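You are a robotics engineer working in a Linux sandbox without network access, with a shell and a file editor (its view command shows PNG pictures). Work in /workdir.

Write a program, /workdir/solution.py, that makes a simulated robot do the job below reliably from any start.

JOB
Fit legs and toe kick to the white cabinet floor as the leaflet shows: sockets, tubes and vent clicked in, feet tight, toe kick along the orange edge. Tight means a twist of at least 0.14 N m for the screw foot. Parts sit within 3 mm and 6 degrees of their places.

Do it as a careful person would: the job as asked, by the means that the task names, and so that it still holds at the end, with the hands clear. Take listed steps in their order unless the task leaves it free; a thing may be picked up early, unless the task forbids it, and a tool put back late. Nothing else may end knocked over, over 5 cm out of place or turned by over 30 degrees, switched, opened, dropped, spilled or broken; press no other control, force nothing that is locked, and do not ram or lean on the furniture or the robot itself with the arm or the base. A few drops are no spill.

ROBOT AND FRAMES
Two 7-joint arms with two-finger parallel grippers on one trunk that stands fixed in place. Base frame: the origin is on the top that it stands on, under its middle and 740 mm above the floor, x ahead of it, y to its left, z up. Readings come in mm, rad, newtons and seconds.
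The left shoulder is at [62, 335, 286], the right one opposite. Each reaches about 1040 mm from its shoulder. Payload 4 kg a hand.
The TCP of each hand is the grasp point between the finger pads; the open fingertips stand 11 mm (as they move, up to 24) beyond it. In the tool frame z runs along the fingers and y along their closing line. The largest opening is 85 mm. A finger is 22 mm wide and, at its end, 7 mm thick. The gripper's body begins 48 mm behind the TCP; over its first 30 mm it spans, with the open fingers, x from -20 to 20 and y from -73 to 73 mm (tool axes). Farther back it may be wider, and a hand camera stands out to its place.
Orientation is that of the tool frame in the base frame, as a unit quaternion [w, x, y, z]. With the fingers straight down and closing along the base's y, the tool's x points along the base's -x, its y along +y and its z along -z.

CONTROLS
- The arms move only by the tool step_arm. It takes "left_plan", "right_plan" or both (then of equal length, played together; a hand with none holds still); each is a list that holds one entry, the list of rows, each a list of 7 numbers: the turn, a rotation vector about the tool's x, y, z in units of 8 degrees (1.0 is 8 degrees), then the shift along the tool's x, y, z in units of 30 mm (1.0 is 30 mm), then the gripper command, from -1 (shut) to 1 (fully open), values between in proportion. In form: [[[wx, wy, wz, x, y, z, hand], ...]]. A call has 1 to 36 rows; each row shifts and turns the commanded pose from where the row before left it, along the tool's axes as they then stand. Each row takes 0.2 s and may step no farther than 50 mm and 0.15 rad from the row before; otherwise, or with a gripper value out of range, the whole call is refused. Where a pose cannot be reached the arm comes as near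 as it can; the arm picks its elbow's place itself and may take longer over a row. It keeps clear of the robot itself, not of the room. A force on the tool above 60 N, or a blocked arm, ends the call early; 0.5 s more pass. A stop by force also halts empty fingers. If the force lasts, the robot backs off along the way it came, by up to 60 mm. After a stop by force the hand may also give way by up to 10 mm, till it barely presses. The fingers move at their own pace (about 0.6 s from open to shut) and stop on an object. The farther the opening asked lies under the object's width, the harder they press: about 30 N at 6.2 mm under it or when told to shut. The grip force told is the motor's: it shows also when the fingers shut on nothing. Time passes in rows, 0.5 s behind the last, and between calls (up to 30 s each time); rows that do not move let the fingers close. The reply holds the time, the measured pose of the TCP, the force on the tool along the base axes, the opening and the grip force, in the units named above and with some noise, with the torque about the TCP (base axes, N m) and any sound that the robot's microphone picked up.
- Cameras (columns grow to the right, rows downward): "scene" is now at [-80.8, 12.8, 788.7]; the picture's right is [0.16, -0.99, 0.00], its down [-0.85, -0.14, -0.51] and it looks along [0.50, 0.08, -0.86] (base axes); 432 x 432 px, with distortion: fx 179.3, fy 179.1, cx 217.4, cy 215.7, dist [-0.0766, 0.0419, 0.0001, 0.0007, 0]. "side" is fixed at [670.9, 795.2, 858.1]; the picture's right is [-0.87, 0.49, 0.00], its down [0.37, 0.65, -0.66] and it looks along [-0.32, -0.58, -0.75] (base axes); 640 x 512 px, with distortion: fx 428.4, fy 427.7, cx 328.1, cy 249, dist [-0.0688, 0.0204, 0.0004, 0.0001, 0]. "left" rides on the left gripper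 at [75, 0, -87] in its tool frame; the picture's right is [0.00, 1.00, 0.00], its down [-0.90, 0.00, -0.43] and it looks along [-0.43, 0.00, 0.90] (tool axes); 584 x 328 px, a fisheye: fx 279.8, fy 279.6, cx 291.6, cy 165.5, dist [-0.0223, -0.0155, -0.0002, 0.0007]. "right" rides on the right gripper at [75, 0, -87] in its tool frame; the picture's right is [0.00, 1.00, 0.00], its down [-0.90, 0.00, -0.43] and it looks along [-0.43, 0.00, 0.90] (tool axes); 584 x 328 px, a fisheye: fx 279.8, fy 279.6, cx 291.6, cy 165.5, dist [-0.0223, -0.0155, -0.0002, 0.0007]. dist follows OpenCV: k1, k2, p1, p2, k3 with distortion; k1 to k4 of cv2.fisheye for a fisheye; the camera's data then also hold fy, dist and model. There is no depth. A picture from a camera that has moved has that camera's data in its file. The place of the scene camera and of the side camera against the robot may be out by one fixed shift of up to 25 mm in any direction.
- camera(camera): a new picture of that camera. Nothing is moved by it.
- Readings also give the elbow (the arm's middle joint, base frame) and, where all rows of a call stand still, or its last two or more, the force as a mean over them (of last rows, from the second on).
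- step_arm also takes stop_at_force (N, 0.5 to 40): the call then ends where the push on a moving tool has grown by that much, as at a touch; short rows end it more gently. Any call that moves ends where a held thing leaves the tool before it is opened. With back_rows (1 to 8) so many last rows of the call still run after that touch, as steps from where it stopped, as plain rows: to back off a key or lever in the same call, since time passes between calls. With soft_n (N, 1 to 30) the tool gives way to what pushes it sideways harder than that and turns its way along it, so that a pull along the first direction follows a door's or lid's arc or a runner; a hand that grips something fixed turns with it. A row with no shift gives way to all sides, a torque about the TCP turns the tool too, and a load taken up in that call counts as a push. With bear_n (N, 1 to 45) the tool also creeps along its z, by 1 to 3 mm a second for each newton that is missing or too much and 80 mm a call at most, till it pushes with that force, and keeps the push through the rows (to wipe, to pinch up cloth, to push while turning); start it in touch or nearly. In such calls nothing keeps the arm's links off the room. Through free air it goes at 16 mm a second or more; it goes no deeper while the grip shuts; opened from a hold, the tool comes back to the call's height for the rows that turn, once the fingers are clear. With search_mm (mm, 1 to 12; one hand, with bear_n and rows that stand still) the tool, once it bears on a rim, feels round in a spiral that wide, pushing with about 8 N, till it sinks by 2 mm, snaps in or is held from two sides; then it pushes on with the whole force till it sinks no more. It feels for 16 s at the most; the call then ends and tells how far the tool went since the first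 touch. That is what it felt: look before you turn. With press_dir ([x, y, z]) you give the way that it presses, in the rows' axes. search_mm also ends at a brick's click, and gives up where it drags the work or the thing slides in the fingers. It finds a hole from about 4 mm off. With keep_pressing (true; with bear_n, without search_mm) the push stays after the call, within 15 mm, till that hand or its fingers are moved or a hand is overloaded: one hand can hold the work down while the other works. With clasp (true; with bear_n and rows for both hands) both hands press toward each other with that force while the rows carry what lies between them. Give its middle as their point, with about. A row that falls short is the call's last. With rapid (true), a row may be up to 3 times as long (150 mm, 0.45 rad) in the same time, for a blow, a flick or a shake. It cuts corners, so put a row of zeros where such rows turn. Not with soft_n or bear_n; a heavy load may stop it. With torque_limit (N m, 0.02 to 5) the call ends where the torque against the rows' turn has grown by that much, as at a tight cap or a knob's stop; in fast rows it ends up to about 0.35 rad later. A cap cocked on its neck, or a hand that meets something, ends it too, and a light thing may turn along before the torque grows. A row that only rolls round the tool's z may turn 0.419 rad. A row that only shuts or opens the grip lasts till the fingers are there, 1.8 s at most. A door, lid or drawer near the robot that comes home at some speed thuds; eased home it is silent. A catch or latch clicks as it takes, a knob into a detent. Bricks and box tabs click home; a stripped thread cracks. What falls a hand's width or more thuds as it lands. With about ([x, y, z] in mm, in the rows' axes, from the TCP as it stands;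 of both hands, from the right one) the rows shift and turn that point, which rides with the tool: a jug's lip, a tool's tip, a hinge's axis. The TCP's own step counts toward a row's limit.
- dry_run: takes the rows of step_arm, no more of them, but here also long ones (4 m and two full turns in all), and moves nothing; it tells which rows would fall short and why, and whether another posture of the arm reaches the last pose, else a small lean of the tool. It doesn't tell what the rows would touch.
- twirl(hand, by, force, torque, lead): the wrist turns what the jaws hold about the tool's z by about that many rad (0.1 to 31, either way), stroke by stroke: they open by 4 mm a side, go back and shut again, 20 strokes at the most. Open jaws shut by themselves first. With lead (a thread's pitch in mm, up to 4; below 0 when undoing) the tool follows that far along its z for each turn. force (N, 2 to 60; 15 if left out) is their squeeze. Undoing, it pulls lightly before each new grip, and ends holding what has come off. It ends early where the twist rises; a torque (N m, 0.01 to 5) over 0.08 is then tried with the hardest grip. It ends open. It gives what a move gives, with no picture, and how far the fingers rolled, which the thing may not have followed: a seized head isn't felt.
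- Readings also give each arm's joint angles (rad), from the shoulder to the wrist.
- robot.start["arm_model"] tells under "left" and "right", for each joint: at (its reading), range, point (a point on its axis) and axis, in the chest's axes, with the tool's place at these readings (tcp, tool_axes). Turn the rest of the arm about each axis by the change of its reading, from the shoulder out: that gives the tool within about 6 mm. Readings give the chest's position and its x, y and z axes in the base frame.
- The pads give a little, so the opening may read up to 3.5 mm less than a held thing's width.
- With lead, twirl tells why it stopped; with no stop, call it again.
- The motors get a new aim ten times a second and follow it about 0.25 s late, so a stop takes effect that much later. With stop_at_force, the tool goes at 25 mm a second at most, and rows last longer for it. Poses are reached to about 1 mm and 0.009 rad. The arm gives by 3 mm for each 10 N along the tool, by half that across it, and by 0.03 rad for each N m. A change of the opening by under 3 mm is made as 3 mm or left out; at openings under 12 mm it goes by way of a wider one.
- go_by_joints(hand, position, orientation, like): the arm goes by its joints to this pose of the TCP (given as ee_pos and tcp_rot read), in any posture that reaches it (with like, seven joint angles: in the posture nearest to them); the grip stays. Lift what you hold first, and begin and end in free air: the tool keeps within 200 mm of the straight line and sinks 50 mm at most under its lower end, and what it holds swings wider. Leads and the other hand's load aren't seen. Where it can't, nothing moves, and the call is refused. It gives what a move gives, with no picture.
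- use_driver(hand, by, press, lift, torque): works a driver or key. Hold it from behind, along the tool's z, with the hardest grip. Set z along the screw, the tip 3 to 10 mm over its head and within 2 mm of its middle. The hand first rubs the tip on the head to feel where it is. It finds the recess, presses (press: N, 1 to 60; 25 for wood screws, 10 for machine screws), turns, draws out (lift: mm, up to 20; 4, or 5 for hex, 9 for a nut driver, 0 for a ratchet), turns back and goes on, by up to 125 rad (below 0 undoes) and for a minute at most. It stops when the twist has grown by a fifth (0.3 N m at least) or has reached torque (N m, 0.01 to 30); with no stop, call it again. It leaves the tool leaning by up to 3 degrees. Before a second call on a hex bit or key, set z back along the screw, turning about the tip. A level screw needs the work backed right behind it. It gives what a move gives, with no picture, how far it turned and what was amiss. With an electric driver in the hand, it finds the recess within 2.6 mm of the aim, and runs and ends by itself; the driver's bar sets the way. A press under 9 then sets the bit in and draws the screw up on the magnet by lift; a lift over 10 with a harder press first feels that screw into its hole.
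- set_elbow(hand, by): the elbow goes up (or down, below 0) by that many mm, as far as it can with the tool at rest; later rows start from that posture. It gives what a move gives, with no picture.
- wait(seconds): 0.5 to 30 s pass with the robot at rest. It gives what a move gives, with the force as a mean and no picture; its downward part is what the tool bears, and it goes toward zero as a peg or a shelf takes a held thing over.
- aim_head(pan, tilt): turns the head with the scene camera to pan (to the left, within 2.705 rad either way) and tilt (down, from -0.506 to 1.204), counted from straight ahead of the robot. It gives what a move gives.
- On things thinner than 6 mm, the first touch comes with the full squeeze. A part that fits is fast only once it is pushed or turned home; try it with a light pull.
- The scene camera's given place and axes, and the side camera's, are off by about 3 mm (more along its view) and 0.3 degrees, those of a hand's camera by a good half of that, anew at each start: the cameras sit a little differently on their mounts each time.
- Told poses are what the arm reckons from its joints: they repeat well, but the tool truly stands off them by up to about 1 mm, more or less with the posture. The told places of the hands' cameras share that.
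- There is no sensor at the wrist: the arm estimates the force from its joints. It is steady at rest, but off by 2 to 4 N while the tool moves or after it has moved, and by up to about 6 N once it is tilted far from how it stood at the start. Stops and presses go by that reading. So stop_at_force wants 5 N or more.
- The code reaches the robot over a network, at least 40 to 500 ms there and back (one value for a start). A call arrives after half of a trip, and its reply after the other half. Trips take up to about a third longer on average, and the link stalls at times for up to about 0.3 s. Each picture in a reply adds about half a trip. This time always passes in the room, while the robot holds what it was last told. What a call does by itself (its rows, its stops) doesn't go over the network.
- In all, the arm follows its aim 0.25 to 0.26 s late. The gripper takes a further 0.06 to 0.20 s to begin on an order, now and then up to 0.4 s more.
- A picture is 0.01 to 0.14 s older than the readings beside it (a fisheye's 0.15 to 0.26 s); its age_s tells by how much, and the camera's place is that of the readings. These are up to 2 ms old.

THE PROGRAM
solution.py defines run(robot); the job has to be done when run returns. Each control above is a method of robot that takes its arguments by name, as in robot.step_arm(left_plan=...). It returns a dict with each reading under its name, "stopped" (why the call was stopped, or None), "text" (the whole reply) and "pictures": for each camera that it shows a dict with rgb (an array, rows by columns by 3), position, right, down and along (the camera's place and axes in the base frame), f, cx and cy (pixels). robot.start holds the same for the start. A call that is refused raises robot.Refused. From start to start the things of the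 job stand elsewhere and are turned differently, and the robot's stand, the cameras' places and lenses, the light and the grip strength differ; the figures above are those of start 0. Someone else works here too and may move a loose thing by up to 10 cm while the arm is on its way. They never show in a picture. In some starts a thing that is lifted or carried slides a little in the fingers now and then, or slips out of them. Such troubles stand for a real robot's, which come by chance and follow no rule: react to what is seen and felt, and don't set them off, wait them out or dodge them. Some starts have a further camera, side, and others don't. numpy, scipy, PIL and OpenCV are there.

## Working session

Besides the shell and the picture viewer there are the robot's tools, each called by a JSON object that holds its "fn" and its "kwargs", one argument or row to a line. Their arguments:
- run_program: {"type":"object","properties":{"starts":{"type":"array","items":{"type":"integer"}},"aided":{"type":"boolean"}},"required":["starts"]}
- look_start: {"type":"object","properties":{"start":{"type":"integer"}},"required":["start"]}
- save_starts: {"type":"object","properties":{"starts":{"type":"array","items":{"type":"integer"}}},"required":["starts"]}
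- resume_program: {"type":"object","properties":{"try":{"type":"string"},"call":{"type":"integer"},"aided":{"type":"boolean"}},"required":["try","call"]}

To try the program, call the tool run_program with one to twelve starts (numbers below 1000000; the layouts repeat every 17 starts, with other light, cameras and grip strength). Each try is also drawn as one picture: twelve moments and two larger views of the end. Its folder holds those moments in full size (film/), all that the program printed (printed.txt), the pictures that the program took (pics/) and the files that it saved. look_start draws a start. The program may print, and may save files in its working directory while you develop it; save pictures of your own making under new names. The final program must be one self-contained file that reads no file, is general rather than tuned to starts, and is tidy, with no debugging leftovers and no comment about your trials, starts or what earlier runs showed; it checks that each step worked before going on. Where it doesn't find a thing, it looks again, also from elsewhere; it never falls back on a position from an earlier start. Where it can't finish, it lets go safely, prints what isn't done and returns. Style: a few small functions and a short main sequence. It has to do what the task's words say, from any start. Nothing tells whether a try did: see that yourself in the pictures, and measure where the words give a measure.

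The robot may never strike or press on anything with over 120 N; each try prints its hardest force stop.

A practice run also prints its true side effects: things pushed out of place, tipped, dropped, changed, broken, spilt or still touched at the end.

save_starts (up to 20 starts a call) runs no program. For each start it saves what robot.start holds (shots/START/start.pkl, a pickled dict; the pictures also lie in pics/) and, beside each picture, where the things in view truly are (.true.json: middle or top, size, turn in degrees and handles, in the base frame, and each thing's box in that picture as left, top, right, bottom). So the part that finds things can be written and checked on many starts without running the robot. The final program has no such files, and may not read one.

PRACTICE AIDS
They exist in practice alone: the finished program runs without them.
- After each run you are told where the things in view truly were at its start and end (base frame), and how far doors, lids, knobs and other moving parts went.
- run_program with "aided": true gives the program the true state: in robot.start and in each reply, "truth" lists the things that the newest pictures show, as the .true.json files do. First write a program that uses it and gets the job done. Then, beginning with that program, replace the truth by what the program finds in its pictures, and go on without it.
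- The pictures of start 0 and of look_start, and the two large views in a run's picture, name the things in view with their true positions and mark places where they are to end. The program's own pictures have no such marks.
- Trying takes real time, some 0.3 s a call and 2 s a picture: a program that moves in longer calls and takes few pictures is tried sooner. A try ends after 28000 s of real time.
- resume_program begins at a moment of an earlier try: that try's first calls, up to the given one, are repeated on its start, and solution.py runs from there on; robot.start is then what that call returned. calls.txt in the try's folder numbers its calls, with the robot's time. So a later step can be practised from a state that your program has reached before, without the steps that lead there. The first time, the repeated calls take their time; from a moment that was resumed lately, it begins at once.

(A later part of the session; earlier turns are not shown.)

```bash
cd /workdir && cat src/f_plan.py src/g_place.py; cat mk.sh sm.sh lg.sh ed.py
```

```text
# ---------------------------------------------------------------- choosing grasps

HOVER = 70.0


def opening_for(width):
    return min(85.0, width + 10)


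def hover_over(tools):
    """The poses from which the tool comes down, with the part staying between the pads."""
    across = tools[..., :3, 1]
    hovers = tools.copy()
    hovers[..., :3, 3] += HOVER * unit(np.array([0, 0, 1]) - across * across[..., 2:])
    return hovers


def postures_for(arm, tools, relief, neighbour):
    """For each tool pose, a posture at the hover from which the arm can come down, and its cost (inf if none)."""
    postures, costs = np.zeros((len(tools), 7)), np.full(len(tools), np.inf)
    for swivel in (0.0, 0.7, -0.7, 1.3, -1.3):
        todo = np.flatnonzero(np.isinf(costs) & (norm(tools[:, :3, 3] - 310 * tools[:, :3, 2] - arm.shoulder, axis=1) < 735))
        if not len(todo):
            break
        low, good = arm.reach(tools[todo], swivel)
        if not good.any():
            continue
        todo, low = todo[good], low[good]
        high, good = arm.follow(hover_over(tools[todo]), low, 4)
        good &= abs(high - low).max(1) < 0.9
        good &= np.minimum(link_room(arm, low, relief, neighbour), link_room(arm, high, relief, neighbour)) > 0
        room = np.minimum(*(np.minimum(q - arm.limits[:, 0], arm.limits[:, 1] - q).min(1) for q in (low, high)))
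        strain = 0.3 * abs(swivel) + 3 * np.maximum(0.3 - room, 0) + 2 * np.maximum(0.6 - low[:, 3], 0)
        postures[todo[good]], costs[todo[good]] = high[good], strain[good]
    return postures, costs


def tool_costs(tools, widths, relief, least=0.8):
    """What speaks against these tool poses round a resting part: leaning and tight room; inf if they don't fit."""
    costs = np.full(len(tools), np.inf)
    lean, roll = np.arccos(np.clip(-tools[:, 2, 2], -1, 1)), abs(tools[:, 2, 1])
    for width in np.unique(widths):
        todo = np.flatnonzero((widths == width) & (lean < 1.35) & (roll < 0.52))
        cloud = np.vstack([gripper_points(opening_for(width))] + [tip.skin(8) for tip in finger_solids(width + 4)[::3]])
        for points in (cloud[::9], cloud):
            todo = todo[relief.clearance(tools[todo], points) > least]
        todo = todo[relief.clearance(hover_over(tools[todo]), cloud[::3]) > 10]
        roomy = gripper_points(opening_for(width), 6.0)
        roomy = roomy[roomy[:, 2] < tip_reach(width) - 12]
        tight = relief.clearance(tools[todo], roomy) < 0
        costs[todo] = 0.8 * lean[todo] ** 2 + 2 * roll[todo] + 0.6 * tight
    return costs


Options = namedtuple("Options", "costs tools postures")     # each by pose, grasp and spin


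def options(kind, poses, relief, arms, grasp=None):
    """For each hand: what it costs to hold the part at each pose by each grasp, at each spin about its axis.

    arms: for each hand, its arm and the skeleton of the other one. grasp: the only one to consider, with some leniency.
    """
    holds, widths = kind.grasps[:2] if grasp is None else (grasp.hold[None], np.array([grasp.width]))
    spins = np.array([frame(yaw=yaw) for yaw in np.arange(0, 360, 360 / (kind.symmetry or 24))])
    tools = np.array(poses)[:, None, None] @ spins @ holds[:, None]
    flat = tools.reshape(-1, 4, 4)
    common = tool_costs(flat, np.broadcast_to(widths[:, None], tools.shape[:3]).ravel(), relief, -2 if grasp else 0.8)
    fitting, found = np.isfinite(common), {}
    for hand, (arm, neighbour) in arms.items():
        costs, postures = common.copy(), np.zeros((len(flat), 7))
        postures[fitting], strain = postures_for(arm, flat[fitting], relief, neighbour)
        costs[fitting] += strain
        found[hand] = Options(costs.reshape(tools.shape[:3]), tools, postures.reshape(*tools.shape[:3], 7))
    return found


def may_fit_with(kind, holds, widths):
    """Which grasps will do for fitting the part, not just for moving it."""
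    upright = -holds[:, 2, 2]
    if kind is SOCKET:      # the camera has to see the pegs
        sight = unit(apply(holds, np.array([[75.0, 0, -87]]))[:, 0])
        return (widths < 45) & (upright > 0.6) & (sight[:, 2] < 0.8)
    if kind is FOOT:        # the wrist has to turn it
        return (widths > 45) & (upright > 0.995)
    if kind is VENT:
        return (widths < 20) & (abs(holds[:, 1, 3]) < 12) & (upright > 0.85)
    return upright > {TUBE: 0.45, CLIP: 0.8, BOARD: 0.9}[kind]


# ---------------------------------------------------------------- the workplace

CAMERA = frame(75, 0, -87, pitch=-25.4)     # about where a hand's camera sits in the tool frame; it looks along z
TABLE = (-100, -790), (760, 790)            # the corners of the stretch in which parts may lie
COUNTS = {BOARD: 1, SOCKET: 4, CLIP: 2, TUBE: 4, FOOT: 4, VENT: 1}
SURVEY = {"left": [(570, 170), (330, 170), (90, 170), (90, 510), (330, 510), (570, 510)],
          "right": [(90, -510), (330, -510), (570, -510), (570, -170), (330, -170), (90, -170)]}


class Workplace:
    """What is known of the table, and the moves that keep clear of all that is on it."""

    def __init__(self, controls):
        self.robot = Robot(controls)
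        self.corrections = {hand: np.eye(4) for hand in HANDS}
        self.panel = None
        self.loose = []
        self.doubted = []       # parts that were not there at a closer look, or could not be grasped
        self.fitted = []        # (kind, pose in the cabinet floor's frame)
        self.surveys = 0
        cells = Relief.cells()
        self.fixed = np.where((abs(cells[..., 1]) < 30) & (cells[..., 0] < 22), 900, 0).astype(np.float32)
        for arm in self.robot.arms.values():
            self.fixed[norm(cells - arm.points[0, :2], axis=-1) < 49] = arm.shoulder[2] + 55
        self.fixed = Relief(self.fixed, [Thing(Kind("mast", MAST[:2], []), np.eye(4))]).heights
        self.clutter = np.full(Relief.SHAPE, 110, np.float32)      # heights to reckon with until the table is seen
        self.leaflet = np.where(cells[..., 0] > 470, 295, 0).astype(np.float32)
        self.barred = self.leaflet      # above zero where no part can lie
        self.parks = {hand: arm.reach(frame(*arm.shoulder[:2] * [3, 1.8], 340, pitch=180)[None])[0][0]
                      for hand, arm in self.robot.arms.items()}
        self.waypoints = {hand: self.robot.angles(hand) for hand in HANDS}      # the last that each arm has reached

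    def fitted_things(self):
        return [Thing(kind, self.panel @ pose) for kind, pose in self.fitted]

    def relief(self, without=None, floor=0):
        things = [] if self.panel is None else [Thing(PANEL, self.panel), *self.fitted_things(), *self.loose]
        heights = np.max([self.fixed, self.clutter, self.leaflet], axis=0).clip(floor)
        return Relief(heights, [thing for thing in things if thing is not without])

    def arms(self, hands=HANDS):
        """Each arm, with the skeleton of the other one when that is parked."""
        arms = self.robot.arms
        return {hand: (arms[hand], arms[other(hand)].skeleton(self.parks[other(hand)])) for hand in hands}

    def cloud(self, hand):
        """Points round the gripper, in the tool frame."""
        return gripper_points(round(self.robot.width(hand)), 6.0)

    def travel(self, hand, posture):
        """Take the hand to the posture along a free path; if it is hemmed in, by way of the last waypoint."""
        robot, last = self.robot, self.waypoints[hand]
        room = self.relief(floor=45), self.cloud(hand), robot.skeleton(other(hand))
        path = Paths(robot.arms[hand], robot.angles(hand), posture, *room).shortest()
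        if not path and norm(robot.arms[hand].forward(last)[0][:3, 3] - robot.pose(hand)[:3, 3]) < 100:
            onward = Paths(robot.arms[hand], last, posture, *room).shortest()
            path = onward and [last, *onward]
        if not path:
            raise Trouble("no free way for the arm")
        for waypoint in path:
            stopped = robot.swing(hand, waypoint)
            if stopped:
                raise Trouble(f"the arm stopped on its way: {stopped}")
            self.waypoints[hand] = waypoint

    def raise_hands(self):
        for hand in HANDS:
            self.robot.nudge(hand, z=max(0, 350 - self.robot.pose(hand)[2, 3]), stride=40)

    def park(self, hand):
        posture = np.r_[self.parks[hand][:6], np.clip(self.robot.angles(hand)[6], -2.8, 2.8)]
        arm = self.robot.arms[hand]
        if norm(arm.spine(posture) - arm.spine(self.robot.angles(hand)), axis=1).max() > 60:
            self.travel(hand, posture)

    def look(self, hand):
        robot = self.robot
        robot.call("wait", seconds=0.5)
        robot.call("camera", camera=hand)
        view = View(robot.reading["pictures"][hand], hand, robot_clouds(robot), self.panel)
        view.pose = view.pose @ self.corrections[hand]
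        return view

    def look_from(self, hand, tools, penalties=0.0):
        """A view from the nearest of these tool poses that the hand can take, or None."""
        robot, relief = self.robot, self.relief()
        arm = robot.arms[hand]
        postures, good = arm.reach(tools)
        good &= link_room(arm, postures, relief, robot.skeleton(other(hand))) > 0
        good &= relief.clearance(tools, self.cloud(hand)) > 15
        if not good.any():
            return None
        self.travel(hand, postures[np.where(good, abs(postures - robot.angles(hand)).max(1) + penalties, np.inf).argmin()])
        return self.look(hand)

    def look_down(self, hand, x, y, height):
        """A view of the table from straight above, with the picture's long side across it if possible."""
        yaws, tilts, rises = lattice(np.arange(0, 360, 20), (8, -8), (0, 35, 70)).reshape(-1, 3).T
        tools = np.array([frame(x, y, height + rise, yaw, 180 + tilt) @ inv(CAMERA)
                          for yaw, tilt, rise in zip(yaws, tilts, rises)])
        return self.look_from(hand, tools, 2 * abs(np.sin(np.radians(yaws))) + (tilts < 0) + rises / 30)

    def look_over(self):
        """Views of the whole table, from other places than the last time."""
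        views, (ahead, aside) = [], ((0, 0), (-40, 60), (30, -60))[self.surveys % 3]
        self.surveys += 1
        for hand in HANDS:
            self.park(other(hand))
            views += filter(None, [self.look_down(hand, x + ahead, y + aside, 470) for x, y in SURVEY[hand]])
        return views

    def get_bearings(self):
        """Find the cabinet floor and all else on the table; returns whether that has worked."""
        self.raise_hands()
        views = self.look_over()
        found = Search(views, None, *TABLE).find(PANEL, 3)
        if not found or found[0][0] < 0.9:
            return False
        self.panel = orange_side_first(views, found[0][1].pose)
        self.take_stock(views)
        self.calibrate_cameras(views)
        return True

    def take_stock(self, views):
        """Note the loose parts that the views show, the leaflet and whatever else stands on the table."""
        for view in views:
            view.lay_panel(self.panel)
        bare, cells = bare_cells(views, self.panel), Relief.cells()
        table, leaflet = table_and_leaflet(bare | footprint(Thing(PANEL, self.panel), cells, 12))
        search = Search(views, self.panel, *TABLE)
        self.barred = (leaflet | ~table).astype(np.float32)
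        barred = Relief(self.barred, []).height(search.cells) > 0
        wanted = {kind: count - [k for k, _ in self.fitted].count(kind) for kind, count in COUNTS.items()}
        found = [entry for kind, count in wanted.items() if count
                 for entry in search.find(kind, count + 3, barred, 0.25 if self.loose else None)]
        self.loose = []
        for merit, thing in self.ranked(found):
            if merit > 0.7 and wanted[thing.kind] and self.has_room(thing):
                wanted[thing.kind] -= 1
                self.loose.append(thing)
        for thing in [Thing(PANEL, self.panel), *self.loose]:
            bare |= footprint(thing, cells, 10) & (thing.kind is not BOARD)     # the toe kick's stand stays
        height = 95 if wanted[BOARD] else 29     # a toe kick that was not found may be among the rest
        self.clutter = height * cv2.morphologyEx((~bare).astype(np.float32), cv2.MORPH_OPEN, disc(3))
        slope = np.minimum(10 + 1.85 * Relief.CELL * np.cumsum(leaflet, axis=0), 300) * leaflet
        self.leaflet = slope.astype(np.float32)

    def ranked(self, found, loss=0.15):
        """The finds as (merit, thing), best first, with a loss of merit for each time that the like was doubted."""
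        found = [(merit - loss * sum(alike(thing, doubted) for doubted in self.doubted), thing) for merit, thing in found]
        return sorted(found, key=lambda entry: -entry[0])

    def has_room(self, thing):
        return not any(overlap(thing, known) for known in self.known())

    def calibrate_cameras(self, far_views):
        """Correct the told poses of both cameras by close views of the cabinet floor from opposite sides."""
        views = []
        for hand in reversed(HANDS):
            self.park(other(hand))
            for heading in (0, 180):
                turns, rises = lattice((0, -20, 20), (0, 40, 80)).reshape(-1, 2).T
                tools = np.array([self.panel @ frame(0, 0, 130 + rise, heading + turn, 180)
                                  for turn, rise in zip(turns, rises)])
                views += filter(None, [self.look_from(hand, tools, abs(turns) / 20 + rises / 20)])
        views += best_views(far_views, Thing(PANEL, self.panel), 4)
        self.panel, self.corrections = calibrate(views, self.panel)

    def assembly(self):
        """The cabinet floor with what is fitted to it, as one thing."""
        solids = PANEL.solids + [solid.moved(pose) for kind, pose in self.fitted for solid in kind.solids]
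        return Thing(Kind("cabinet floor", solids, []), self.panel)

    def follow_panel(self, view):
        """Correct the cabinet floor's pose by this view; returns how far it has moved."""
        before = self.panel
        fits = [fit_resting([view], self.assembly(), spread) for spread in ((1.5, 1.5, 0.5), (8, 8, 3))]
        pose, share = fits[fits[1][1] > fits[0][1] + 0.08]
        self.panel = pose if share > 0.28 else self.seek_panel(view.hand)
        return norm(apply(self.panel, PANEL_FACE) - apply(before, PANEL_FACE), axis=1).max()

    def seek_panel(self, hand):
        """Look for the cabinet floor from high above, after it has been moved."""
        view = self.look_down(hand, *self.panel[:2, 3], 470)
        if view is None:
            raise Trouble("the cabinet floor is not where it was")
        assembly, shifts = self.assembly().kind, lattice(*2 * [np.arange(-100, 101, 25)], [0]).reshape(-1, 3)
        fits = [fit_resting([view], Thing(assembly, shifted(self.panel, *shift)), (10, 10, 6)) for shift in shifts]
        return max(fits, key=lambda entry: entry[1])[0]

    def known(self, without=None):
        return [thing for thing in self.loose + self.fitted_things() if thing is not without]

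    def look_round(self, thing):
        """Close views of the thing from up to three sides, by the nearer hand."""
        hand = min(HANDS, key=lambda hand: norm(self.robot.arms[hand].shoulder - thing.middle))
        self.park(other(hand))
        self.robot.grip(hand, 85)
        turns, leans, rises = lattice((0, -25, 25, -50, 50), (-10, 10, -30), (0, 40, 80)).reshape(-1, 3).T
        top, views = frame(*thing.middle[:2], thing.points[:, 2].max()), []
        self.loose.append(thing)
        for side in (0, 120, 240):
            tools = np.array([top @ frame(yaw=side + turn, pitch=180 + lean) @ frame(z=-85 - rise)
                              for turn, lean, rise in zip(turns, leans, rises)])
            with suppress(Trouble):
                views += filter(None, [self.look_from(hand, tools, abs(turns) / 25 + abs(leans + 10) / 20 + rises / 20)])
        self.loose.remove(thing)
        return views

    def find_near(self, views, kind, place, reach, count):
        """Likely places of a part that is not known yet within reach of the place, as (merit, thing), best first."""
        corners = place[:2] + (reach + kind.radius + 15) * np.array([[-1], [1]])
        search = Search(views, self.panel, *np.clip(corners, *TABLE))
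        barred = (Relief(self.barred, []).height(search.cells) > 0) | (norm(search.cells - place[:2], axis=-1) > reach)
        for thing in self.known() if reach > 100 else ():
            barred |= footprint(thing, search.cells, 6)
        return self.ranked(search.find(kind, count, barred, 0.1))

    def inspect(self, guesses):
        """Look closely at the place of the first guess and note the part that lies there; returns whether one does."""
        views, first = self.look_round(guesses[0]), guesses[0]
        if views:
            for view in views:
                view.scene = self.known()
            guesses = guesses + [thing for _, thing in self.find_near(views, first.kind, first.middle, 35, 1)]
            for merit, thing in self.ranked(likely_poses(views, guesses), 0.04):
                if merit > 0.3 and not any(alike(thing, known) for known in self.known()):
                    self.loose.append(thing)
                    return True
        self.doubted.append(first)
        return False

    def pick_out(self, views, kind, place, reach):
        """Inspect the likeliest places for a part that the views show; returns whether one is found."""
        guesses = [thing for merit, thing in self.find_near(views, kind, place, reach, 4) if merit > 0.3]
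        for _ in range(3):
            near = [guess for guess in guesses if norm(guess.middle - guesses[0].middle) < 40]
            guesses = [guess for guess in guesses if guess not in near]
            if near and self.inspect(near[:2]):
                return True
        return False

    def seek(self, hand, kind, place):
        """Look for a part that has gone from the place: first round about it, then everywhere."""
        views = list(filter(None, [self.look_down(hand, *place[:2] + (0, side), 340) for side in (-60, 60)]))
        if not (views and self.pick_out(views, kind, place, 200)):
            self.seek_everywhere(kind)

    def seek_everywhere(self, kind):
        views = self.look_over()
        self.take_stock(views)
        if sum(thing.kind is kind for thing in self.known()) < COUNTS[kind]:
            self.pick_out(views, kind, np.mean(TABLE, axis=0), 900)

    def missing(self, view):
        """The loose parts near the camera in whose place the view shows bare ground."""
        def gone(thing):
            classes = sample(view.classes, view.project(thing.points)[None])[0].mean(0)
            return norm(thing.middle - view.eye) < 330 and classes[3] > 0.6 and classes[0] > 0.7 * classes[3]
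        return list(filter(gone, self.loose))
#!/bin/bash
# mk.sh [state file]: dev build
cd /workdir; cat src/[a-h]_*.py src/x_log.py > solution.py
if [ -n "$1" ]; then echo "BLOB='$(base64 -w0 $1)'" >> solution.py; else echo "BLOB=None" >> solution.py; fi
cat src/x_exp.py >> solution.py; python3 -m py_compile solution.py
#!/bin/bash
# sm.sh RUN : troubles and seatings
for d in /workdir/runs/$1*; do echo "== ${d##*/}"; awk '{ if ($1 ~ /^[0-9]+$/) n=$1 } /gap (snap|slip|screw)/{ if ($0 !~ /clicks 0/ || $3!="snap_in") {printf "%s%s ", substr($3,1,2), $4; next} } /TROUBLE|INJECT|INSPECT|BARE|Error|DRAG|measured|PRINT (Not|All)/{ s=$0; sub(/^ *(\. gap|\.|!! TROUBLE)/,"",s); if (s!=last) printf "\n%d:%s\n", n, substr(s,1,190); last=s } /sear=/{printf "[srch %d] ", n} /chamfer_ev/{printf "ev%s ", $3}' $d/log.txt | grep -v '^$'; echo; done
#!/bin/bash
# lg.sh run from to : compact log
awk -v a=$2 -v b=$3 '{ if ($1 ~ /^[0-9]+$/) n=$1; if (n>=a && n<=b) print }' /workdir/runs/$1*/log.txt | grep -v " cam \| state " | cut -c1-${4:-200}
def sub(p,*pairs):
    s=open(p).read()
    for a,b in pairs:
        assert a in s,(p,a)
        s=s.replace(a,b)
    open(p,'w').write(s)
def cut(p,a,b,new):
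    s=open(p).read(); i=s.index(a); k=s.index(b,i) if b else len(s)
    open(p,'w').write(s[:i]+new+s[k:])
```

```bash
cd /workdir && cat src/x_log.py src/x_plain.py t_see.py
```

```text
# ---- DEV LOGGING
import pickle,time,sys,zlib,base64,traceback
_F=open('log.txt','w'); _N=[0]; _J=[None]; _TR={}
def L(*a): _F.write(" ".join(map(str,a))+"\n"); _F.flush()
def V(a,n=1): return '('+','.join('%.*f'%(n,x) for x in a)+')'
def PD(T): return V(T[:3,3])+V(np.degrees(turn_of(T)))
_KN={'cabinet floor':PANEL,'leg socket':SOCKET,'toe kick clip':CLIP,'leg tube':TUBE,'screw foot':FOOT,'toe kick board':BOARD,'air vent':VENT}
_call=Robot.call
def _c(s,control,**a):
    _N[0]+=1; t=time.time()
    try: r=getattr(s.controls,control)(**a)
    except s.controls.Refused as e: L(_N[0],control,'REFUSED',e,V(a.get('like',[]),2)); raise Refusal(str(e))
    s.reading={**s.reading,**r}; s.clicks+=any(w in str(r.get('heard')) for w in('snap','click'))
    h=a.get('hand') or a.get('camera') or ('left' if 'left_plan' in a else 'right' if 'right_plan' in a else _J[0].hand); R=s.reading
    ex={k:v for k,v in r.items() if not k.startswith(('left_','right_','chest','head','stopped_','stopped ')) and k not in('text','pictures','time_s','truth') and v is not None and 'joints allow' not in k}
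    for k in [k for k in ex if k.startswith('stopp') and k!='stopped']: ex.pop(k)
    if 'stopped' in ex: ex['stopped']=ex['stopped'].replace('the force on the tool changed by as much as was asked','F').split('; the commanded')[0].replace('stopped in ','').replace(' hand)',')')
    o={k:v for k,v in a.items() if k not in('left_plan','right_plan','hand','camera','position','orientation','like','seconds','press_dir')}
    if control=='camera':
        _TR['t']=r.get('truth') or []; _TR['n']=_N[0]; L(_N[0],'cam',h)
        _TR.setdefault('cams',{})[_N[0]]={k:v for k,v in R.items() if k not in('pictures','text','arm_model')}
    elif control!='wait' or set(ex)-{'stops'}: L(_N[0],'%.0f'%R['time_s'],control[:4],h[0],V(R[h+'_ee_pos']),'F'+V(R[h+'_ft_force'],0),'w%.1f'%R[h+'_width']+(' dq'+V(R[h+'_joint angles']-np.array(a['like']),1) if 'like' in a and abs(R[h+'_joint angles']-np.array(a['like'])).max()>0.15 else ''),' '.join('%s=%s'%(k[:4],v) for k,v in o.items()),' '.join('%s:%s'%(k[:5],v) for k,v in ex.items())[:330])
    return r['stopped']
Robot.call=_c
def truth_near(kind,p):
    c=[(norm(np.array(t['centre'])-p),t) for t in _TR.get('t',[]) if _KN.get(t['name']) is kind]
    if not c: return ''
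    d,t=min(c,key=lambda x:x[0]); return ' T%s y%s t%s'%(V(p-t['centre']),t['yaw'],t['tilt']) if d<40 else ''
def desc(t): return '%s%s yaw%.1f up%.2f'%(t.kind.name,V(t.middle),np.degrees(np.arctan2(t.pose[1,0],t.pose[0,0])),t.pose[2,2])+truth_near(t.kind,t.middle)
def wrap(o,n,f):
    g=getattr(o,n) if not isinstance(o,dict) else o[n]
    def w(*a,**k):
        t=time.time(); r=g(*a,**k); m=f(r,*a,**k)
        if m: L('  .',n,m,'[%.0fs]'%(time.time()-t) if time.time()-t>3 else '')
        return r
    setattr(o,n,w) if not isinstance(o,dict) else o.__setitem__(n,w)
G=globals()
wrap(G,'fit_held',lambda r,v,k,tool,hold,sp:'%.2f d%s %s'%(r[1],PD(inv(r[0])@hold),desc(Thing(k,tool@inv(r[0])))))
wrap(G,'chamfer_evidence',lambda r,*a:'%.1f'%r)
wrap(G,'peg_turn',lambda r,*a:'%.1f'%r)
wrap(G,'fit_resting',lambda r,vs,t,*a:sys._getframe(2).f_code.co_name not in('find','seek_panel','likely_poses') and '%.2f d%s %s'%(r[1],V((r[0]-t.pose)[:3,3]),desc(Thing(PANEL if t.kind.name==PANEL.name else t.kind,r[0]))))
wrap(G,'calibrate',lambda r,vs,p:'%d %s L%s R%s'%(len(vs),PD(r[0]),PD(r[1]['left']),PD(r[1]['right'])))
wrap(Search,'find',lambda r,s,k,*a:k.name+' '+' '.join('%.2f(%d,%d,%d)'%(m,*t.middle[:2],round(10*t.pose[2,2])) for m,t in r[:7]))
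wrap(Workplace,'ranked',lambda r,s,f,loss=None:loss and 'gap INSPECT '+' '.join('%.2f(%d,%d,%d,u%.2f)'%(m,*t.middle,t.pose[2,2]) for m,t in r[:1]+[e for e in r if not alike(e[1],r[0][1])][:1])+' '+desc(r[0][1]))
wrap(G,'unseen',lambda r,*a:sys._getframe(2).f_code.co_name=='check_hold' and r[0]>0.1 and 'gap BARE %.2f'%r[0])
wrap(Workplace,'take_stock',lambda r,s,v:'; '.join('%s%s'%(t.kind.name[:4],V(t.middle,0)) for t in s.loose))
wrap(Fitter,'choose',lambda r,s,k:'%.1f %s %s fit=%s w%.0f toolz%s hold%s'%(r.cost,r.hand,desc(r.thing),r.may_fit if r.drag is None else 'DRAG%s'%r.drag,r.width,V((r.thing.pose@r.hold)[:3,2],2),V(r.hold[:3,3],0)))
wrap(Fitter,'destination',lambda r,s:'%s final=%s q%s'%(desc(Thing(s.grasp.thing.kind,r[0])),r[2],V(r[1])))
_ti=Trouble.__init__
def _t(s,*a): _ti(s,*a); L('  !! TROUBLE',*a)
Trouble.__init__=_t
_KS=[PANEL,SOCKET,CLIP,TUBE,FOOT,BOARD,VENT]
def snapshot(j):
    th=lambda t:(_KS.index(t.kind),t.pose,t.sure,t.belief,t.drags)
    S={k:v for k,v in vars(j).items() if k not in('robot','loose','fitted','grasp','fixed','doubted','examined')}
    S.update(loose=[th(t) for t in j.loose],fitted=[(_KS.index(k),p) for k,p in j.fitted],grasp=j.grasp and tuple(j.grasp._replace(thing=th(j.grasp.thing))),opening=dict(j.robot.opening),start={k:v for k,v in _TR['start'].items() if k!='pictures'},n=_N[0])
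    open('state_%d.pk'%_N[0],'wb').write(zlib.compress(pickle.dumps(S))); L('  . state',_N[0])
def restore(robot,blob):
    S=pickle.loads(zlib.decompress(base64.b64decode(blob))); now=robot.start
    class C:
        start=S.pop('start')
    j=Fitter(C); j.robot.controls=robot; j.robot.reading={**C.start,**now}; j.robot.opening=S.pop('opening'); _N[0]=S.pop('n'); _TR['start']=C.start
    th=lambda t:Thing(_KS[t[0]],*t[1:])
    vars(j).update(S); j.loose=[th(t) for t in j.loose]; j.fitted=[(_KS[k],p) for k,p in j.fitted]
    if j.grasp: j.grasp=Grasp(*j.grasp); j.grasp=j.grasp._replace(thing=th(j.grasp.thing))
    _J[0]=j; return j
_fi=Fitter.__init__
def _f(s,c): _fi(s,c); _J[0]=s; _TR['start']=c.start
Fitter.__init__=_f
for _n in ('pick','put'):
    def _mk(g):
        def w(s,*a,**k): snapshot(s); return g(s,*a,**k)
        return w
    setattr(Fitter,_n,_mk(getattr(Fitter,_n)))
def finish(): pickle.dump(_TR.get('cams'),open('cams.pk','wb'))

def _after(name):
    g=getattr(Fitter,name)
    def w(s,pose,depth):
        c=s.robot.clicks; L('  . hover',desc(Thing(s.grasp.thing.kind,s.held_pose())))
        try: return g(s,pose,depth)
        finally:
            if s.grasp: L('  . gap',name,V(s.held_pose()[:3,3]-pose[:3,3]),'clicks',s.robot.clicks-c)
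    setattr(Fitter,name,w)
for _n in ('snap_in','slip_on','screw_in'): _after(_n)
def rel():
    T=_TR.get('t',[]); P=[t for t in T if t['name']=='cabinet floor']
    if not P: return ''
    P=P[0]; F=frame(*P['centre'][:2],0,P['yaw']+90); out=[]
    if F[:3,0]@_J[0].panel[:3,0]<0: F=F@frame(yaw=180)
    for t in T:
        if _KN.get(t['name'],VENT if 'vent' in t['name'] else None) in (CLIP,BOARD,VENT):
            out.append('%s%s y%.0f t%s'%(t['name'][-5:],V(apply(inv(F),np.array([t['centre']]))[0]),(t['yaw']-P['yaw']+90)%180-90,t['tilt']))
    return ' '.join(out)
_lg=Fitter.let_go
def _lg2(s,w):
    _lg(s,w); s.look(s.hand)
    if s.fitted: t=s.fitted_things()[-1]; L('  . gap after',desc(t))
Fitter.let_go=_lg2
wrap(Fitter,'measure_board',lambda r,s:'gap measured %s %s'%(V(dict(s.fitted)[BOARD][:3,3]),rel()))
def print(*a):
    L('  . gap PRINT',*a)
    if sys.exc_info()[0] and not issubclass(sys.exc_info()[0],(Trouble,Defeat)): L('Error',traceback.format_exc()[-900:])
_run=run
def run(robot):
    if BLOB:
        j=restore(robot,BLOB); j.get_bearings=lambda:True; G['Fitter']=lambda r:j
    try: _run(robot); snapshot(_J[0])
    except Exception: L('Error',traceback.format_exc()[-600:])
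    finish()
from dev import *
import zlib
def state(run,n):
    S=pickle.loads(zlib.decompress(open(glob.glob(f'runs/{run}*/state_{n}.pk')[0],'rb').read())); return S
def view(run,n,S=None,width=85):
    f=[f for f in glob.glob(f'runs/{run}*/pics/{n:03d}_*.png') if 'left' in f or 'right' in f][0]
    v=loadview(f,width)
    if S: v.pose=v.pose@S['corrections'][v.hand]; v.lay_panel(S['panel'])
    return v
KS=[PANEL,SOCKET,CLIP,TUBE,FOOT,BOARD,VENT]
def job(run,n):
    S=state(run,n)
    class C: start=S.pop('start')
    j=Fitter(C); j.robot.opening=S.pop('opening'); S.pop('n'); th=lambda t:Thing(KS[t[0]],*t[1:])
    vars(j).update(S); j.loose=[th(t) for t in j.loose]; j.fitted=[(KS[k],p) for k,p in j.fitted]
    if j.grasp: j.grasp=Grasp(*j.grasp); j.grasp=j.grasp._replace(thing=th(j.grasp.thing))
    return j
def relief_img(j,x0,x1,y0,y1,s=3):
    H=j.relief().heights; a=((np.array([[x0,y0],[x1,y1]])-Relief.CORNER)/2).astype(int)
    h=H[a[0,0]:a[1,0],a[0,1]:a[1,1]][::-1,::-1]
    return cv2.resize(cv2.applyColorMap(np.clip(h*3,0,255).astype(np.uint8),cv2.COLORMAP_TURBO),None,fx=s,fy=s,interpolation=0)
def ortho(views,x0,x1,y0,y1,z,s=1.5):
    c=level_points(lattice(np.arange(x1,x0,-1/s),np.arange(y1,y0,-1/s)),z); out=0; W=1e-9
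    for v in views:
        d=norm(v.eye-c,axis=-1); px=v.project(c); w=((v.eye[2]-z)/d)**24*(400/d)**2*sample(v.free,px)
        out=out+w[...,None]*sample(v.picture['rgb'],px); W=W+w[...,None]
    return (255*(out/W/255)**0.7).astype(np.uint8)[...,::-1].copy()
def held_view(run,n):
    """view for log call n, with the robot's readings, and the job state before it"""
    cams=pickle.load(open(glob.glob(f'runs/{run}*/cams.pk')[0],'rb')); R=cams[n]
    ns=sorted(int(f.split('_')[-1][:-3]) for f in glob.glob(f'runs/{run}*/state_*.pk'))
    j=job(run,max(k for k in ns if k<n)); j.robot.reading={**j.robot.reading,**R}
    fs=sorted(glob.glob(f'runs/{run}*/pics/*_left.json')+glob.glob(f'runs/{run}*/pics/*_right.json'))
    fs=[f for f in fs if '/000_' not in f and 'true' not in f]
    f=sorted(fs,key=lambda f:int(f.split('/')[-1].split('_')[0]))[sorted(cams).index(n)-len(cams)]
    c=json.load(open(f)); c['rgb']=cv2.imread(f[:-4]+'png')[...,::-1].copy(); h='left' if 'left' in f else 'right'
    v=View(c,h,robot_clouds(j.robot),j.panel); v.pose=v.pose@j.corrections[h]; v.tool=j.robot.pose(h)
    later=[k for k in ns if k>=n]; v.after=job(run,later[0]) if later else None
    return v,j
```

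```bash
cd /workdir && ./lg.sh 026_start46 535 640 210
```

```text
535 1602 step r (447.6,-89.6,69.9) F(4,3,-2) w12.1  
536 1605 step r (446.8,-89.1,140.7) F(4,4,-3) w12.1  
  . fit_held 0.65 d(0.2,-0.7,0.2)(0.0,-0.0,0.0) vent(431.5,-74.8,131.0) yaw-134.6 up0.00 
  . fit_held 0.65 d(0.1,-0.7,0.2)(0.0,-0.0,0.0) vent(431.4,-74.8,130.9) yaw-134.6 up0.00 
  . chamfer_evidence 1.9 
  . destination vent(142.7,32.0,90.7) yaw172.9 up1.00 final=True q(1.4,0.7,0.0,1.4,0.0,1.5,0.1) 
539 1616 go_b r (144.4,40.7,181.2) F(-0,1,1) w12.1  
  . chamfer_evidence 2.6 
  . fit_resting 0.70 d(-0.8,0.3,-0.0) cabinet floor(239.2,14.6,9.0) yaw-6.9 up1.00 T(0.2,-0.4,0.0) y-97.0 t0 
  . fit_resting 0.70 d(-0.8,0.3,-0.0) cabinet floor(239.2,14.6,9.0) yaw-6.9 up1.00 T(0.2,-0.4,0.0) y-97.0 t0 
542 1622 step r (143.7,41.5,157.6) F(-1,1,0) w12.1 stop=9 
543 1624 step r (143.1,41.6,147.8) F(0,2,0) w12.1 stop=9 
544 1625 step r (144.4,46.7,147.5) F(-1,-0,1) w12.1  
545 1626 step r (144.7,43.4,147.4) F(-1,3,8) w12.1  
  . hover vent(142.9,34.0,126.6) yaw173.3 up1.00
546 1629 step r (144.3,41.5,133.2) F(-1,1,2) w12.1 stop=9 stopp:row 11 (right): F
547 1632 step r (144.1,41.9,131.5) F(-2,1,10) w12.1 bear=12 
548 1634 step r (144.2,42.1,131.3) F(-2,0,20) w12.1 bear=22 
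549 1636 step r (144.6,42.3,128.8) F(-1,-1,30) w12.1 bear=32 
550 1638 step r (144.7,42.2,128.9) F(-1,2,0) w18.0  
551 1639 step r (144.7,42.2,128.9) F(-1,2,0) w12.1  
552 1641 step r (144.8,42.7,128.7) F(-1,-1,23) w12.1 bear=22 
553 1644 step r (144.8,44.1,120.5) F(-2,-1,31) w12.1 bear=36 
  !! TROUBLE the vent did not click
  . gap snap_in (0.9,1.7,9.0) clicks 0
  . gap PRINT Trying again: the vent did not click.
554 1647 step r (144.2,41.8,176.6) F(1,0,-2) w12.1  
555 1655 go_b r (179.4,23.6,226.4) F(2,3,-1) w12.1  
  . fit_resting 0.41 d(0.5,-0.2,0.0) cabinet floor(239.7,14.4,9.0) yaw-7.4 up1.00 T(0.7,-0.6,0.0) y-97.0 t0 
  . fit_resting 0.41 d(0.5,-0.2,0.0) cabinet floor(239.7,14.4,9.0) yaw-7.4 up1.00 T(0.7,-0.6,0.0) y-97.0 t0 
  . measure_board gap measured (-98.9,8.0,21.7)  clip(-71.3,-124.6,32.0) y-1 t0  clip(-68.7,124.6,32.0) y-1 t0 board(-97.7,8.2,66.0) y-1 t0 [12s]
  . destination vent(434.0,-76.0,19.0) yaw-135.0 up1.00 final=False q(0.9,0.6,-0.0,1.8,0.7,0.9,0.9) [5s]
558 1668 go_b r (428.1,-68.7,159.4) F(-1,-0,-2) w12.1  
559 1670 go_b r (427.5,-68.7,109.6) F(-1,-0,-2) w12.1  
  . chamfer_evidence 1.2 
562 1674 step r (427.3,-68.9,54.4) F(-0,1,-1) w12.1 stop=8 
563 1676 step r (427.6,-68.6,51.1) F(-1,-1,-0) w12.1 stop=6 stopp:row 5 (right): F
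564 1677 step r (427.6,-68.7,51.1) F(-1,-1,-1) w21.9  
565 1679 step r (427.9,-68.5,121.4) F(-2,0,-2) w21.9  
  . gap after toe kick(142.7,35.0,65.7) yaw-7.4 up1.00 T(-0.3,-0.0,-0.3) y82.0 t0
  . choose 0.1 right vent(434.0,-76.0,19.0) yaw-135.0 up1.00 fit=True w12 toolz(0.00,-0.00,-1.00) hold(0,0,37) 
568 1682 step r (427.8,-68.6,121.0) F(-2,0,-2) w21.9  
569 1685 go_b r (434.1,-75.8,106.7) F(0,1,-1) w21.9  
  . fit_resting 0.67 d(2.3,-2.1,0.0) vent(436.3,-78.1,19.0) yaw-134.8 up1.00 
572 1690 step r (435.8,-78.0,36.1) F(0,2,-0) w21.9 stop=12 
573 1692 step r (435.7,-77.8,37.2) F(1,2,-1) w12.1  
574 1695 step r (435.9,-78.0,106.5) F(-0,0,-1) w12.1  
  . fit_held 0.70 d(-0.5,-0.1,0.2)(-0.0,-0.1,-0.0) vent(436.4,-78.9,87.6) yaw-134.7 up1.00 
  . fit_held 0.71 d(-0.5,-0.1,0.4)(0.0,-0.2,-0.0) vent(436.5,-78.9,87.4) yaw-134.7 up1.00 
  . chamfer_evidence 0.8 
  . destination vent(142.7,35.0,90.7) yaw172.6 up1.00 final=True q(1.3,0.3,-0.0,1.9,0.0,0.9,0.1) 
577 1702 go_b r (142.9,35.6,178.7) F(1,1,-1) w12.1  
  . chamfer_evidence 0.3 
  . fit_resting 0.60 d(0.2,0.4,-0.0) cabinet floor(239.9,14.8,9.0) yaw-7.2 up1.00 T(0.9,-0.2,0.0) y-97.0 t0 
  . fit_resting 0.60 d(0.2,0.4,-0.0) cabinet floor(239.9,14.8,9.0) yaw-7.2 up1.00 T(0.9,-0.2,0.0) y-97.0 t0 
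580 1707 step r (143.0,36.8,155.5) F(-0,1,-2) w12.1 stop=9 
581 1709 step r (143.3,35.8,145.6) F(0,1,-2) w12.1 stop=9 
582 1710 step r (143.3,41.2,145.5) F(0,0,0) w12.1  
583 1712 step r (143.0,37.2,141.2) F(1,1,-1) w12.1  
  . hover vent(142.8,36.1,122.8) yaw172.9 up1.00
584 1716 step r (143.0,37.7,110.1) F(-0,1,6) w12.1 stop=9 
585 1718 step r (142.8,38.2,108.9) F(-1,-2,21) w12.1 bear=22 heard:snap
  . gap snap_in (-0.3,1.1,-0.2) clicks 1
586 1720 step r (142.7,37.7,109.1) F(0,1,-1) w21.9  
587 1722 step r (142.5,37.0,168.7) F(0,1,-1) w21.9  
  . gap after vent(142.8,35.0,90.7) yaw-7.2 up1.00
590 1732 go_b r (180.5,24.2,225.9) F(2,4,-1) w21.9  
  . fit_resting 0.47 d(-0.5,-0.2,0.0) cabinet floor(239.4,14.6,9.0) yaw-7.2 up1.00 T(0.4,-0.4,0.0) y-97.0 t0 
  . fit_resting 0.47 d(-0.5,-0.2,0.0) cabinet floor(239.4,14.6,9.0) yaw-7.2 up1.00 T(0.4,-0.4,0.0) y-97.0 t0 
  . measure_board gap measured (-99.1,9.7,21.7)  clip(-71.3,-124.6,32.0) y-1 t0  clip(-68.8,125.5,32.0) y-1 t0 board(-99.0,10.0,66.0) y0 t0 [9s]
593 1743 go_b r (143.1,36.2,178.7) F(0,0,-1) w21.9  
594 1746 step r (141.6,37.3,108.6) F(1,2,-0) w21.9 stop=10 
595 1748 step r (141.8,37.3,108.7) F(2,2,-0) w12.1  
596 1750 step r (140.6,28.0,108.7) F(-0,2,-1) w12.1 stop=12 
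597 1752 step r (140.6,28.0,108.7) F(-0,1,-1) w21.9  
598 1754 step r (140.2,27.6,179.0) F(0,1,0) w21.9  
  . gap after vent(141.0,27.1,90.7) yaw-7.2 up1.00
601 1763 go_b r (179.6,24.2,226.4) F(2,2,-0) w21.9  
  . fit_resting 0.45 d(-0.2,-0.2,0.0) cabinet floor(239.2,14.4,9.0) yaw-7.4 up1.00 T(0.2,-0.6,0.0) y-97.0 t0 
  . fit_resting 0.45 d(-0.2,-0.2,0.0) cabinet floor(239.2,14.4,9.0) yaw-7.4 up1.00 T(0.2,-0.6,0.0) y-97.0 t0 
  . measure_board gap measured (-99.4,0.4,21.7)  clip(-71.3,-124.6,32.0) y0 t0  clip(-69.7,124.4,32.0) y0 t0 board(-99.8,0.8,66.0) y0 t0 [10s]
  . gap PRINT All parts are fitted.
604 1770 go_b r (393.5,-308.4,281.3) F(2,2,-2) w21.9  
605 1774 go_b r (179.4,-603.6,340.0) F(1,-0,-1) w21.9 dq(0.3,-0.0,0.3,0.0,0.0,0.0,-0.0)  
```

```bash
cd /workdir && ./lg.sh 026_start11 612 660 210; echo; ./lg.sh 026_start91 552 590 210
```

```text
612 1852 go_b l (223.3,104.0,226.8) F(-0,-1,0) w12.0  
613 1854 go_b l (222.2,103.7,176.0) F(-0,-1,1) w12.0  
  . chamfer_evidence 0.6 
  . fit_resting 0.68 d(0.2,0.2,0.0) cabinet floor(322.4,120.0,9.0) yaw-1.7 up1.00 T(-0.6,-0.0,0.0) y-92.0 t0 
  . fit_resting 0.68 d(0.2,0.2,0.0) cabinet floor(322.4,120.0,9.0) yaw-1.7 up1.00 T(-0.6,-0.0,0.0) y-92.0 t0 
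616 1859 step l (223.0,105.5,153.0) F(-1,-2,-0) w12.0 stop=9 
617 1861 step l (223.0,105.5,142.6) F(-1,-0,-0) w12.0 stop=9 
618 1862 step l (223.1,100.1,142.6) F(-1,0,-0) w12.0  
619 1863 step l (223.1,101.9,141.5) F(0,-2,11) w12.0  
  . hover vent(223.8,110.2,125.7) yaw-1.7 up1.00
620 1865 step l (223.2,102.9,136.3) F(-0,-1,2) w12.0 stop=9 stopp:row 6 (left): F
621 1867 step l (222.6,103.4,135.1) F(0,-1,11) w12.0 bear=12 
622 1881 step l (223.6,103.7,126.4) F(-1,0,2) w12.0 bear=12 sear=3 stopp:row 8 (left): it sank and bears again, or is held from two sides the l:[1.2, 0.5, -9.0]
623 1883 step l (224.1,103.4,126.2) F(-2,2,20) w12.0 bear=22 
624 1886 step l (223.9,103.3,124.4) F(-3,0,31) w12.0 bear=32 
625 1887 step l (223.9,103.3,124.5) F(-1,0,1) w18.0  
626 1889 step l (224.0,103.3,124.5) F(-1,0,1) w12.0  
627 1891 step l (224.1,103.0,124.3) F(-2,1,24) w12.0 bear=22 
628 1893 step l (224.4,102.5,117.8) F(-2,1,31) w12.0 bear=36 
  !! TROUBLE the vent did not click
  . gap snap_in (1.5,-0.5,11.5) clicks 0
  . gap PRINT Trying again: the vent did not click.
629 1897 step l (224.4,103.6,175.6) F(0,-2,-0) w12.0  
630 1900 go_b l (232.6,122.3,225.7) F(-0,-1,1) w12.0  
  . fit_resting 0.49 d(0.9,-0.8,0.0) cabinet floor(323.3,119.2,9.0) yaw-1.6 up1.00 T(0.3,-0.8,0.0) y-92.0 t0 
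  . fit_resting 0.49 d(0.9,-0.8,0.0) cabinet floor(323.3,119.2,9.0) yaw-1.6 up1.00 T(0.3,-0.8,0.0) y-92.0 t0 
  . measure_board gap measured (-99.5,-13.8,21.7)  clip(-69.7,-124.5,32.0) y0 t0  clip(-71.4,125.6,32.0) y0 t0 board(-98.6,-14.4,66.0) y0 t0 [8s]
  . destination vent(620.0,-76.0,19.0) yaw-90.0 up1.00 final=False q(0.8,0.9,-0.1,1.4,0.7,0.7,-1.3) [4s]
633 1911 go_b l (611.5,-75.5,104.6) F(-0,-0,0) w12.0  
  . chamfer_evidence 0.8 
636 1915 step l (611.4,-75.4,49.9) F(-1,-1,0) w12.0 stop=8 
637 1917 step l (611.9,-75.4,49.2) F(-1,0,2) w12.0 stop=6 stopp:row 5 (left): F
638 1918 step l (611.9,-75.4,49.1) F(-0,-0,1) w22.1  
639 1920 step l (610.8,-75.3,119.6) F(-1,-0,1) w22.1  
  . gap after toe kick(223.5,108.2,65.7) yaw-1.6 up1.00 T(-0.5,-0.8,-0.3) y88.0 t0
  . choose 0.2 left vent(620.0,-76.0,19.0) yaw-90.0 up1.00 fit=True w12 toolz(0.26,-0.00,-0.97) hold(0,-4,36) 
642 1923 step l (610.9,-75.4,119.1) F(-1,-0,2) w22.1  
643 1924 go_b l (611.2,-75.6,168.7) F(-1,-0,1) w22.1  
644 1926 go_b l (616.0,-75.9,106.3) F(-1,-0,1) w22.1  
  . fit_resting 0.79 d(4.3,1.4,0.0) vent(624.3,-74.6,19.0) yaw-90.0 up1.00 
647 1931 step l (620.2,-74.3,36.2) F(-2,0,0) w22.1 stop=12 
648 1933 step l (620.3,-74.4,36.1) F(-2,-0,1) w12.0  
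649 1936 step l (620.5,-74.6,106.6) F(-0,-0,1) w12.0  
  . fit_held 0.66 d(0.3,-0.9,-0.1)(-0.0,0.4,0.0) vent(624.9,-73.6,89.0) yaw-90.0 up1.00 
  . fit_held 0.71 d(-0.8,-0.9,3.6)(-0.0,2.4,0.0) vent(625.2,-73.6,85.3) yaw-90.0 up1.00 
  . chamfer_evidence 0.1 
  . destination vent(223.5,108.2,90.7) yaw-1.6 up1.00 final=True q(1.1,0.3,-0.0,2.0,0.1,1.0,-2.7) 
652 1939 go_b l (621.6,-74.0,156.4) F(0,1,1) w12.0  
653 1945 go_b l (224.0,104.0,177.6) F(-1,-1,-0) w12.0  
  . chamfer_evidence 0.2 
  . fit_resting 0.56 d(-0.3,0.6,-0.0) cabinet floor(323.0,119.8,9.0) yaw-1.6 up1.00 T(0.0,-0.2,0.0) y-92.0 t0 
  . fit_resting 0.56 d(-0.3,0.6,-0.0) cabinet floor(323.0,119.8,9.0) yaw-1.6 up1.00 T(0.0,-0.2,0.0) y-92.0 t0 
656 1950 step l (223.8,104.2,153.6) F(-1,-1,-0) w12.0 stop=9 
657 1952 step l (223.6,105.2,144.5) F(-2,-0,0) w12.0 stop=9 
658 1954 step l (224.3,98.0,143.5) F(-1,-1,1) w12.0  
659 1955 step l (224.2,104.1,139.4) F(-0,-1,0) w12.0  
  . hover vent(223.4,108.5,122.4) yaw-1.6 up1.00
660 1959 step l (224.4,103.8,111.9) F(-1,-1,4) w12.0 stop=9 stopp:row 17 (left): F

552 1661 go_b l (226.0,20.9,228.7) F(-0,-1,-1) w12.2  
553 1662 go_b l (226.3,22.1,178.2) F(-1,0,1) w12.2  
  . chamfer_evidence 0.2 
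  . fit_resting 0.57 d(-1.7,0.4,0.0) cabinet floor(322.3,21.7,9.0) yaw-2.1 up1.00 T(-0.7,-0.3,0.0) y-92.0 t0 
  . fit_resting 0.57 d(-1.8,0.4,0.0) cabinet floor(322.2,21.7,9.0) yaw-2.1 up1.00 T(-0.8,-0.3,0.0) y-92.0 t0 
556 1668 step l (224.3,22.7,154.7) F(-1,-0,1) w12.2 stop=9 
557 1669 step l (224.8,22.6,148.1) F(-2,2,8) w12.2 stop=9 
558 1671 step l (224.2,17.0,145.4) F(-1,4,10) w12.2  
559 1672 step l (223.8,18.4,145.0) F(-1,-0,20) w12.2  
  . hover vent(224.1,22.1,127.4) yaw-2.1 up1.00
560 1673 step l (224.6,19.9,144.9) F(0,0,2) w12.2 stop=9 stopp:row 3 (left): F
561 1675 step l (223.8,18.9,140.9) F(-0,-1,8) w12.2 bear=12 
562 1685 step l (225.5,20.5,125.3) F(-1,-1,1) w12.2 bear=12 sear=3 stopp:row 8 (left): it sank and bears again, or is held from two sides the l:[1.8, 1.7, -15.6]
563 1687 step l (226.3,19.9,123.3) F(-2,3,21) w12.2 bear=22 
564 1689 step l (226.3,19.6,122.0) F(-4,4,29) w12.2 bear=32 
565 1691 step l (226.2,19.4,122.1) F(-1,1,0) w17.9  
566 1692 step l (226.2,19.4,122.1) F(-1,1,1) w12.2  
567 1694 step l (226.5,18.7,122.1) F(-3,5,22) w12.2 bear=22 
568 1696 step l (226.3,17.8,115.3) F(-3,3,32) w12.2 bear=36 
  !! TROUBLE the vent did not click
  . gap snap_in (1.8,-1.8,7.1) clicks 0
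  . gap PRINT Trying again: the vent did not click.
569 1700 step l (226.1,19.3,175.6) F(-1,1,-2) w12.2  
570 1704 go_b l (233.0,29.1,226.3) F(1,1,-0) w12.2  
  . fit_resting 0.49 d(0.4,-0.4,-0.0) cabinet floor(322.7,21.3,9.0) yaw-1.9 up1.00 T(-0.3,-0.7,0.0) y-92.0 t0 
  . fit_resting 0.49 d(0.4,-0.4,-0.0) cabinet floor(322.7,21.3,9.0) yaw-1.9 up1.00 T(-0.3,-0.7,0.0) y-92.0 t0 
  . measure_board gap measured (-98.0,-6.1,21.7)  clip(-68.4,124.7,32.0) y0 t0  clip(-68.6,-126.5,32.0) y0 t0 board(-96.8,-6.4,66.0) y0 t0 [8s]
  . destination vent(322.7,21.3,37.0) yaw-45.0 up1.00 final=False q(1.0,0.5,-0.0,1.9,0.4,0.9,-2.1) [3s]
573 1713 go_b l (320.1,19.4,124.0) F(-2,-0,1) w12.2  
  . chamfer_evidence -0.2 
576 1717 step l (319.6,18.5,70.2) F(0,-0,0) w12.2 stop=8 
577 1719 step l (319.1,19.0,62.6) F(-1,1,2) w12.2 stop=6 stopp:row 6 (left): F
578 1720 step l (319.2,18.5,62.6) F(-0,2,2) w22.1  
579 1722 step l (319.8,19.0,133.3) F(-2,1,-0) w22.1  
  . gap after toe kick(224.6,18.5,65.7) yaw-1.9 up1.00 T(-1.4,-0.5,-0.3) y-92.0 t0
  . choose 0.0 left vent(322.7,21.3,37.0) yaw-45.0 up1.00 fit=True w12 toolz(0.00,0.00,-1.00) hold(0,0,37) 
582 1724 step l (319.8,19.0,133.1) F(-2,1,-0) w22.1  
583 1726 go_b l (322.5,21.2,124.8) F(-0,0,0) w22.1  
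  . fit_resting 0.75 d(0.5,1.8,-0.0) vent(323.2,23.1,37.0) yaw-45.3 up1.00 
586 1731 step l (322.3,23.4,54.7) F(-0,-1,2) w22.1 stop=12 
587 1732 step l (322.1,23.4,54.8) F(-1,-1,2) w12.2  
588 1735 step l (322.9,23.3,124.9) F(-0,-1,-2) w12.2  
  . fit_held 0.89 d(0.3,-0.9,-0.1)(-0.0,-0.4,0.0) vent(322.7,24.6,106.8) yaw-45.1 up1.00 
  . fit_held 0.90 d(0.4,-0.9,-0.0)(-0.0,-0.6,0.0) vent(322.6,24.6,106.7) yaw-45.1 up1.00 
  . chamfer_evidence 0.5 
  . destination vent(224.6,18.5,90.7) yaw178.1 up1.00 final=True q(1.1,0.3,0.0,2.0,-0.0,0.9,0.5) 
```

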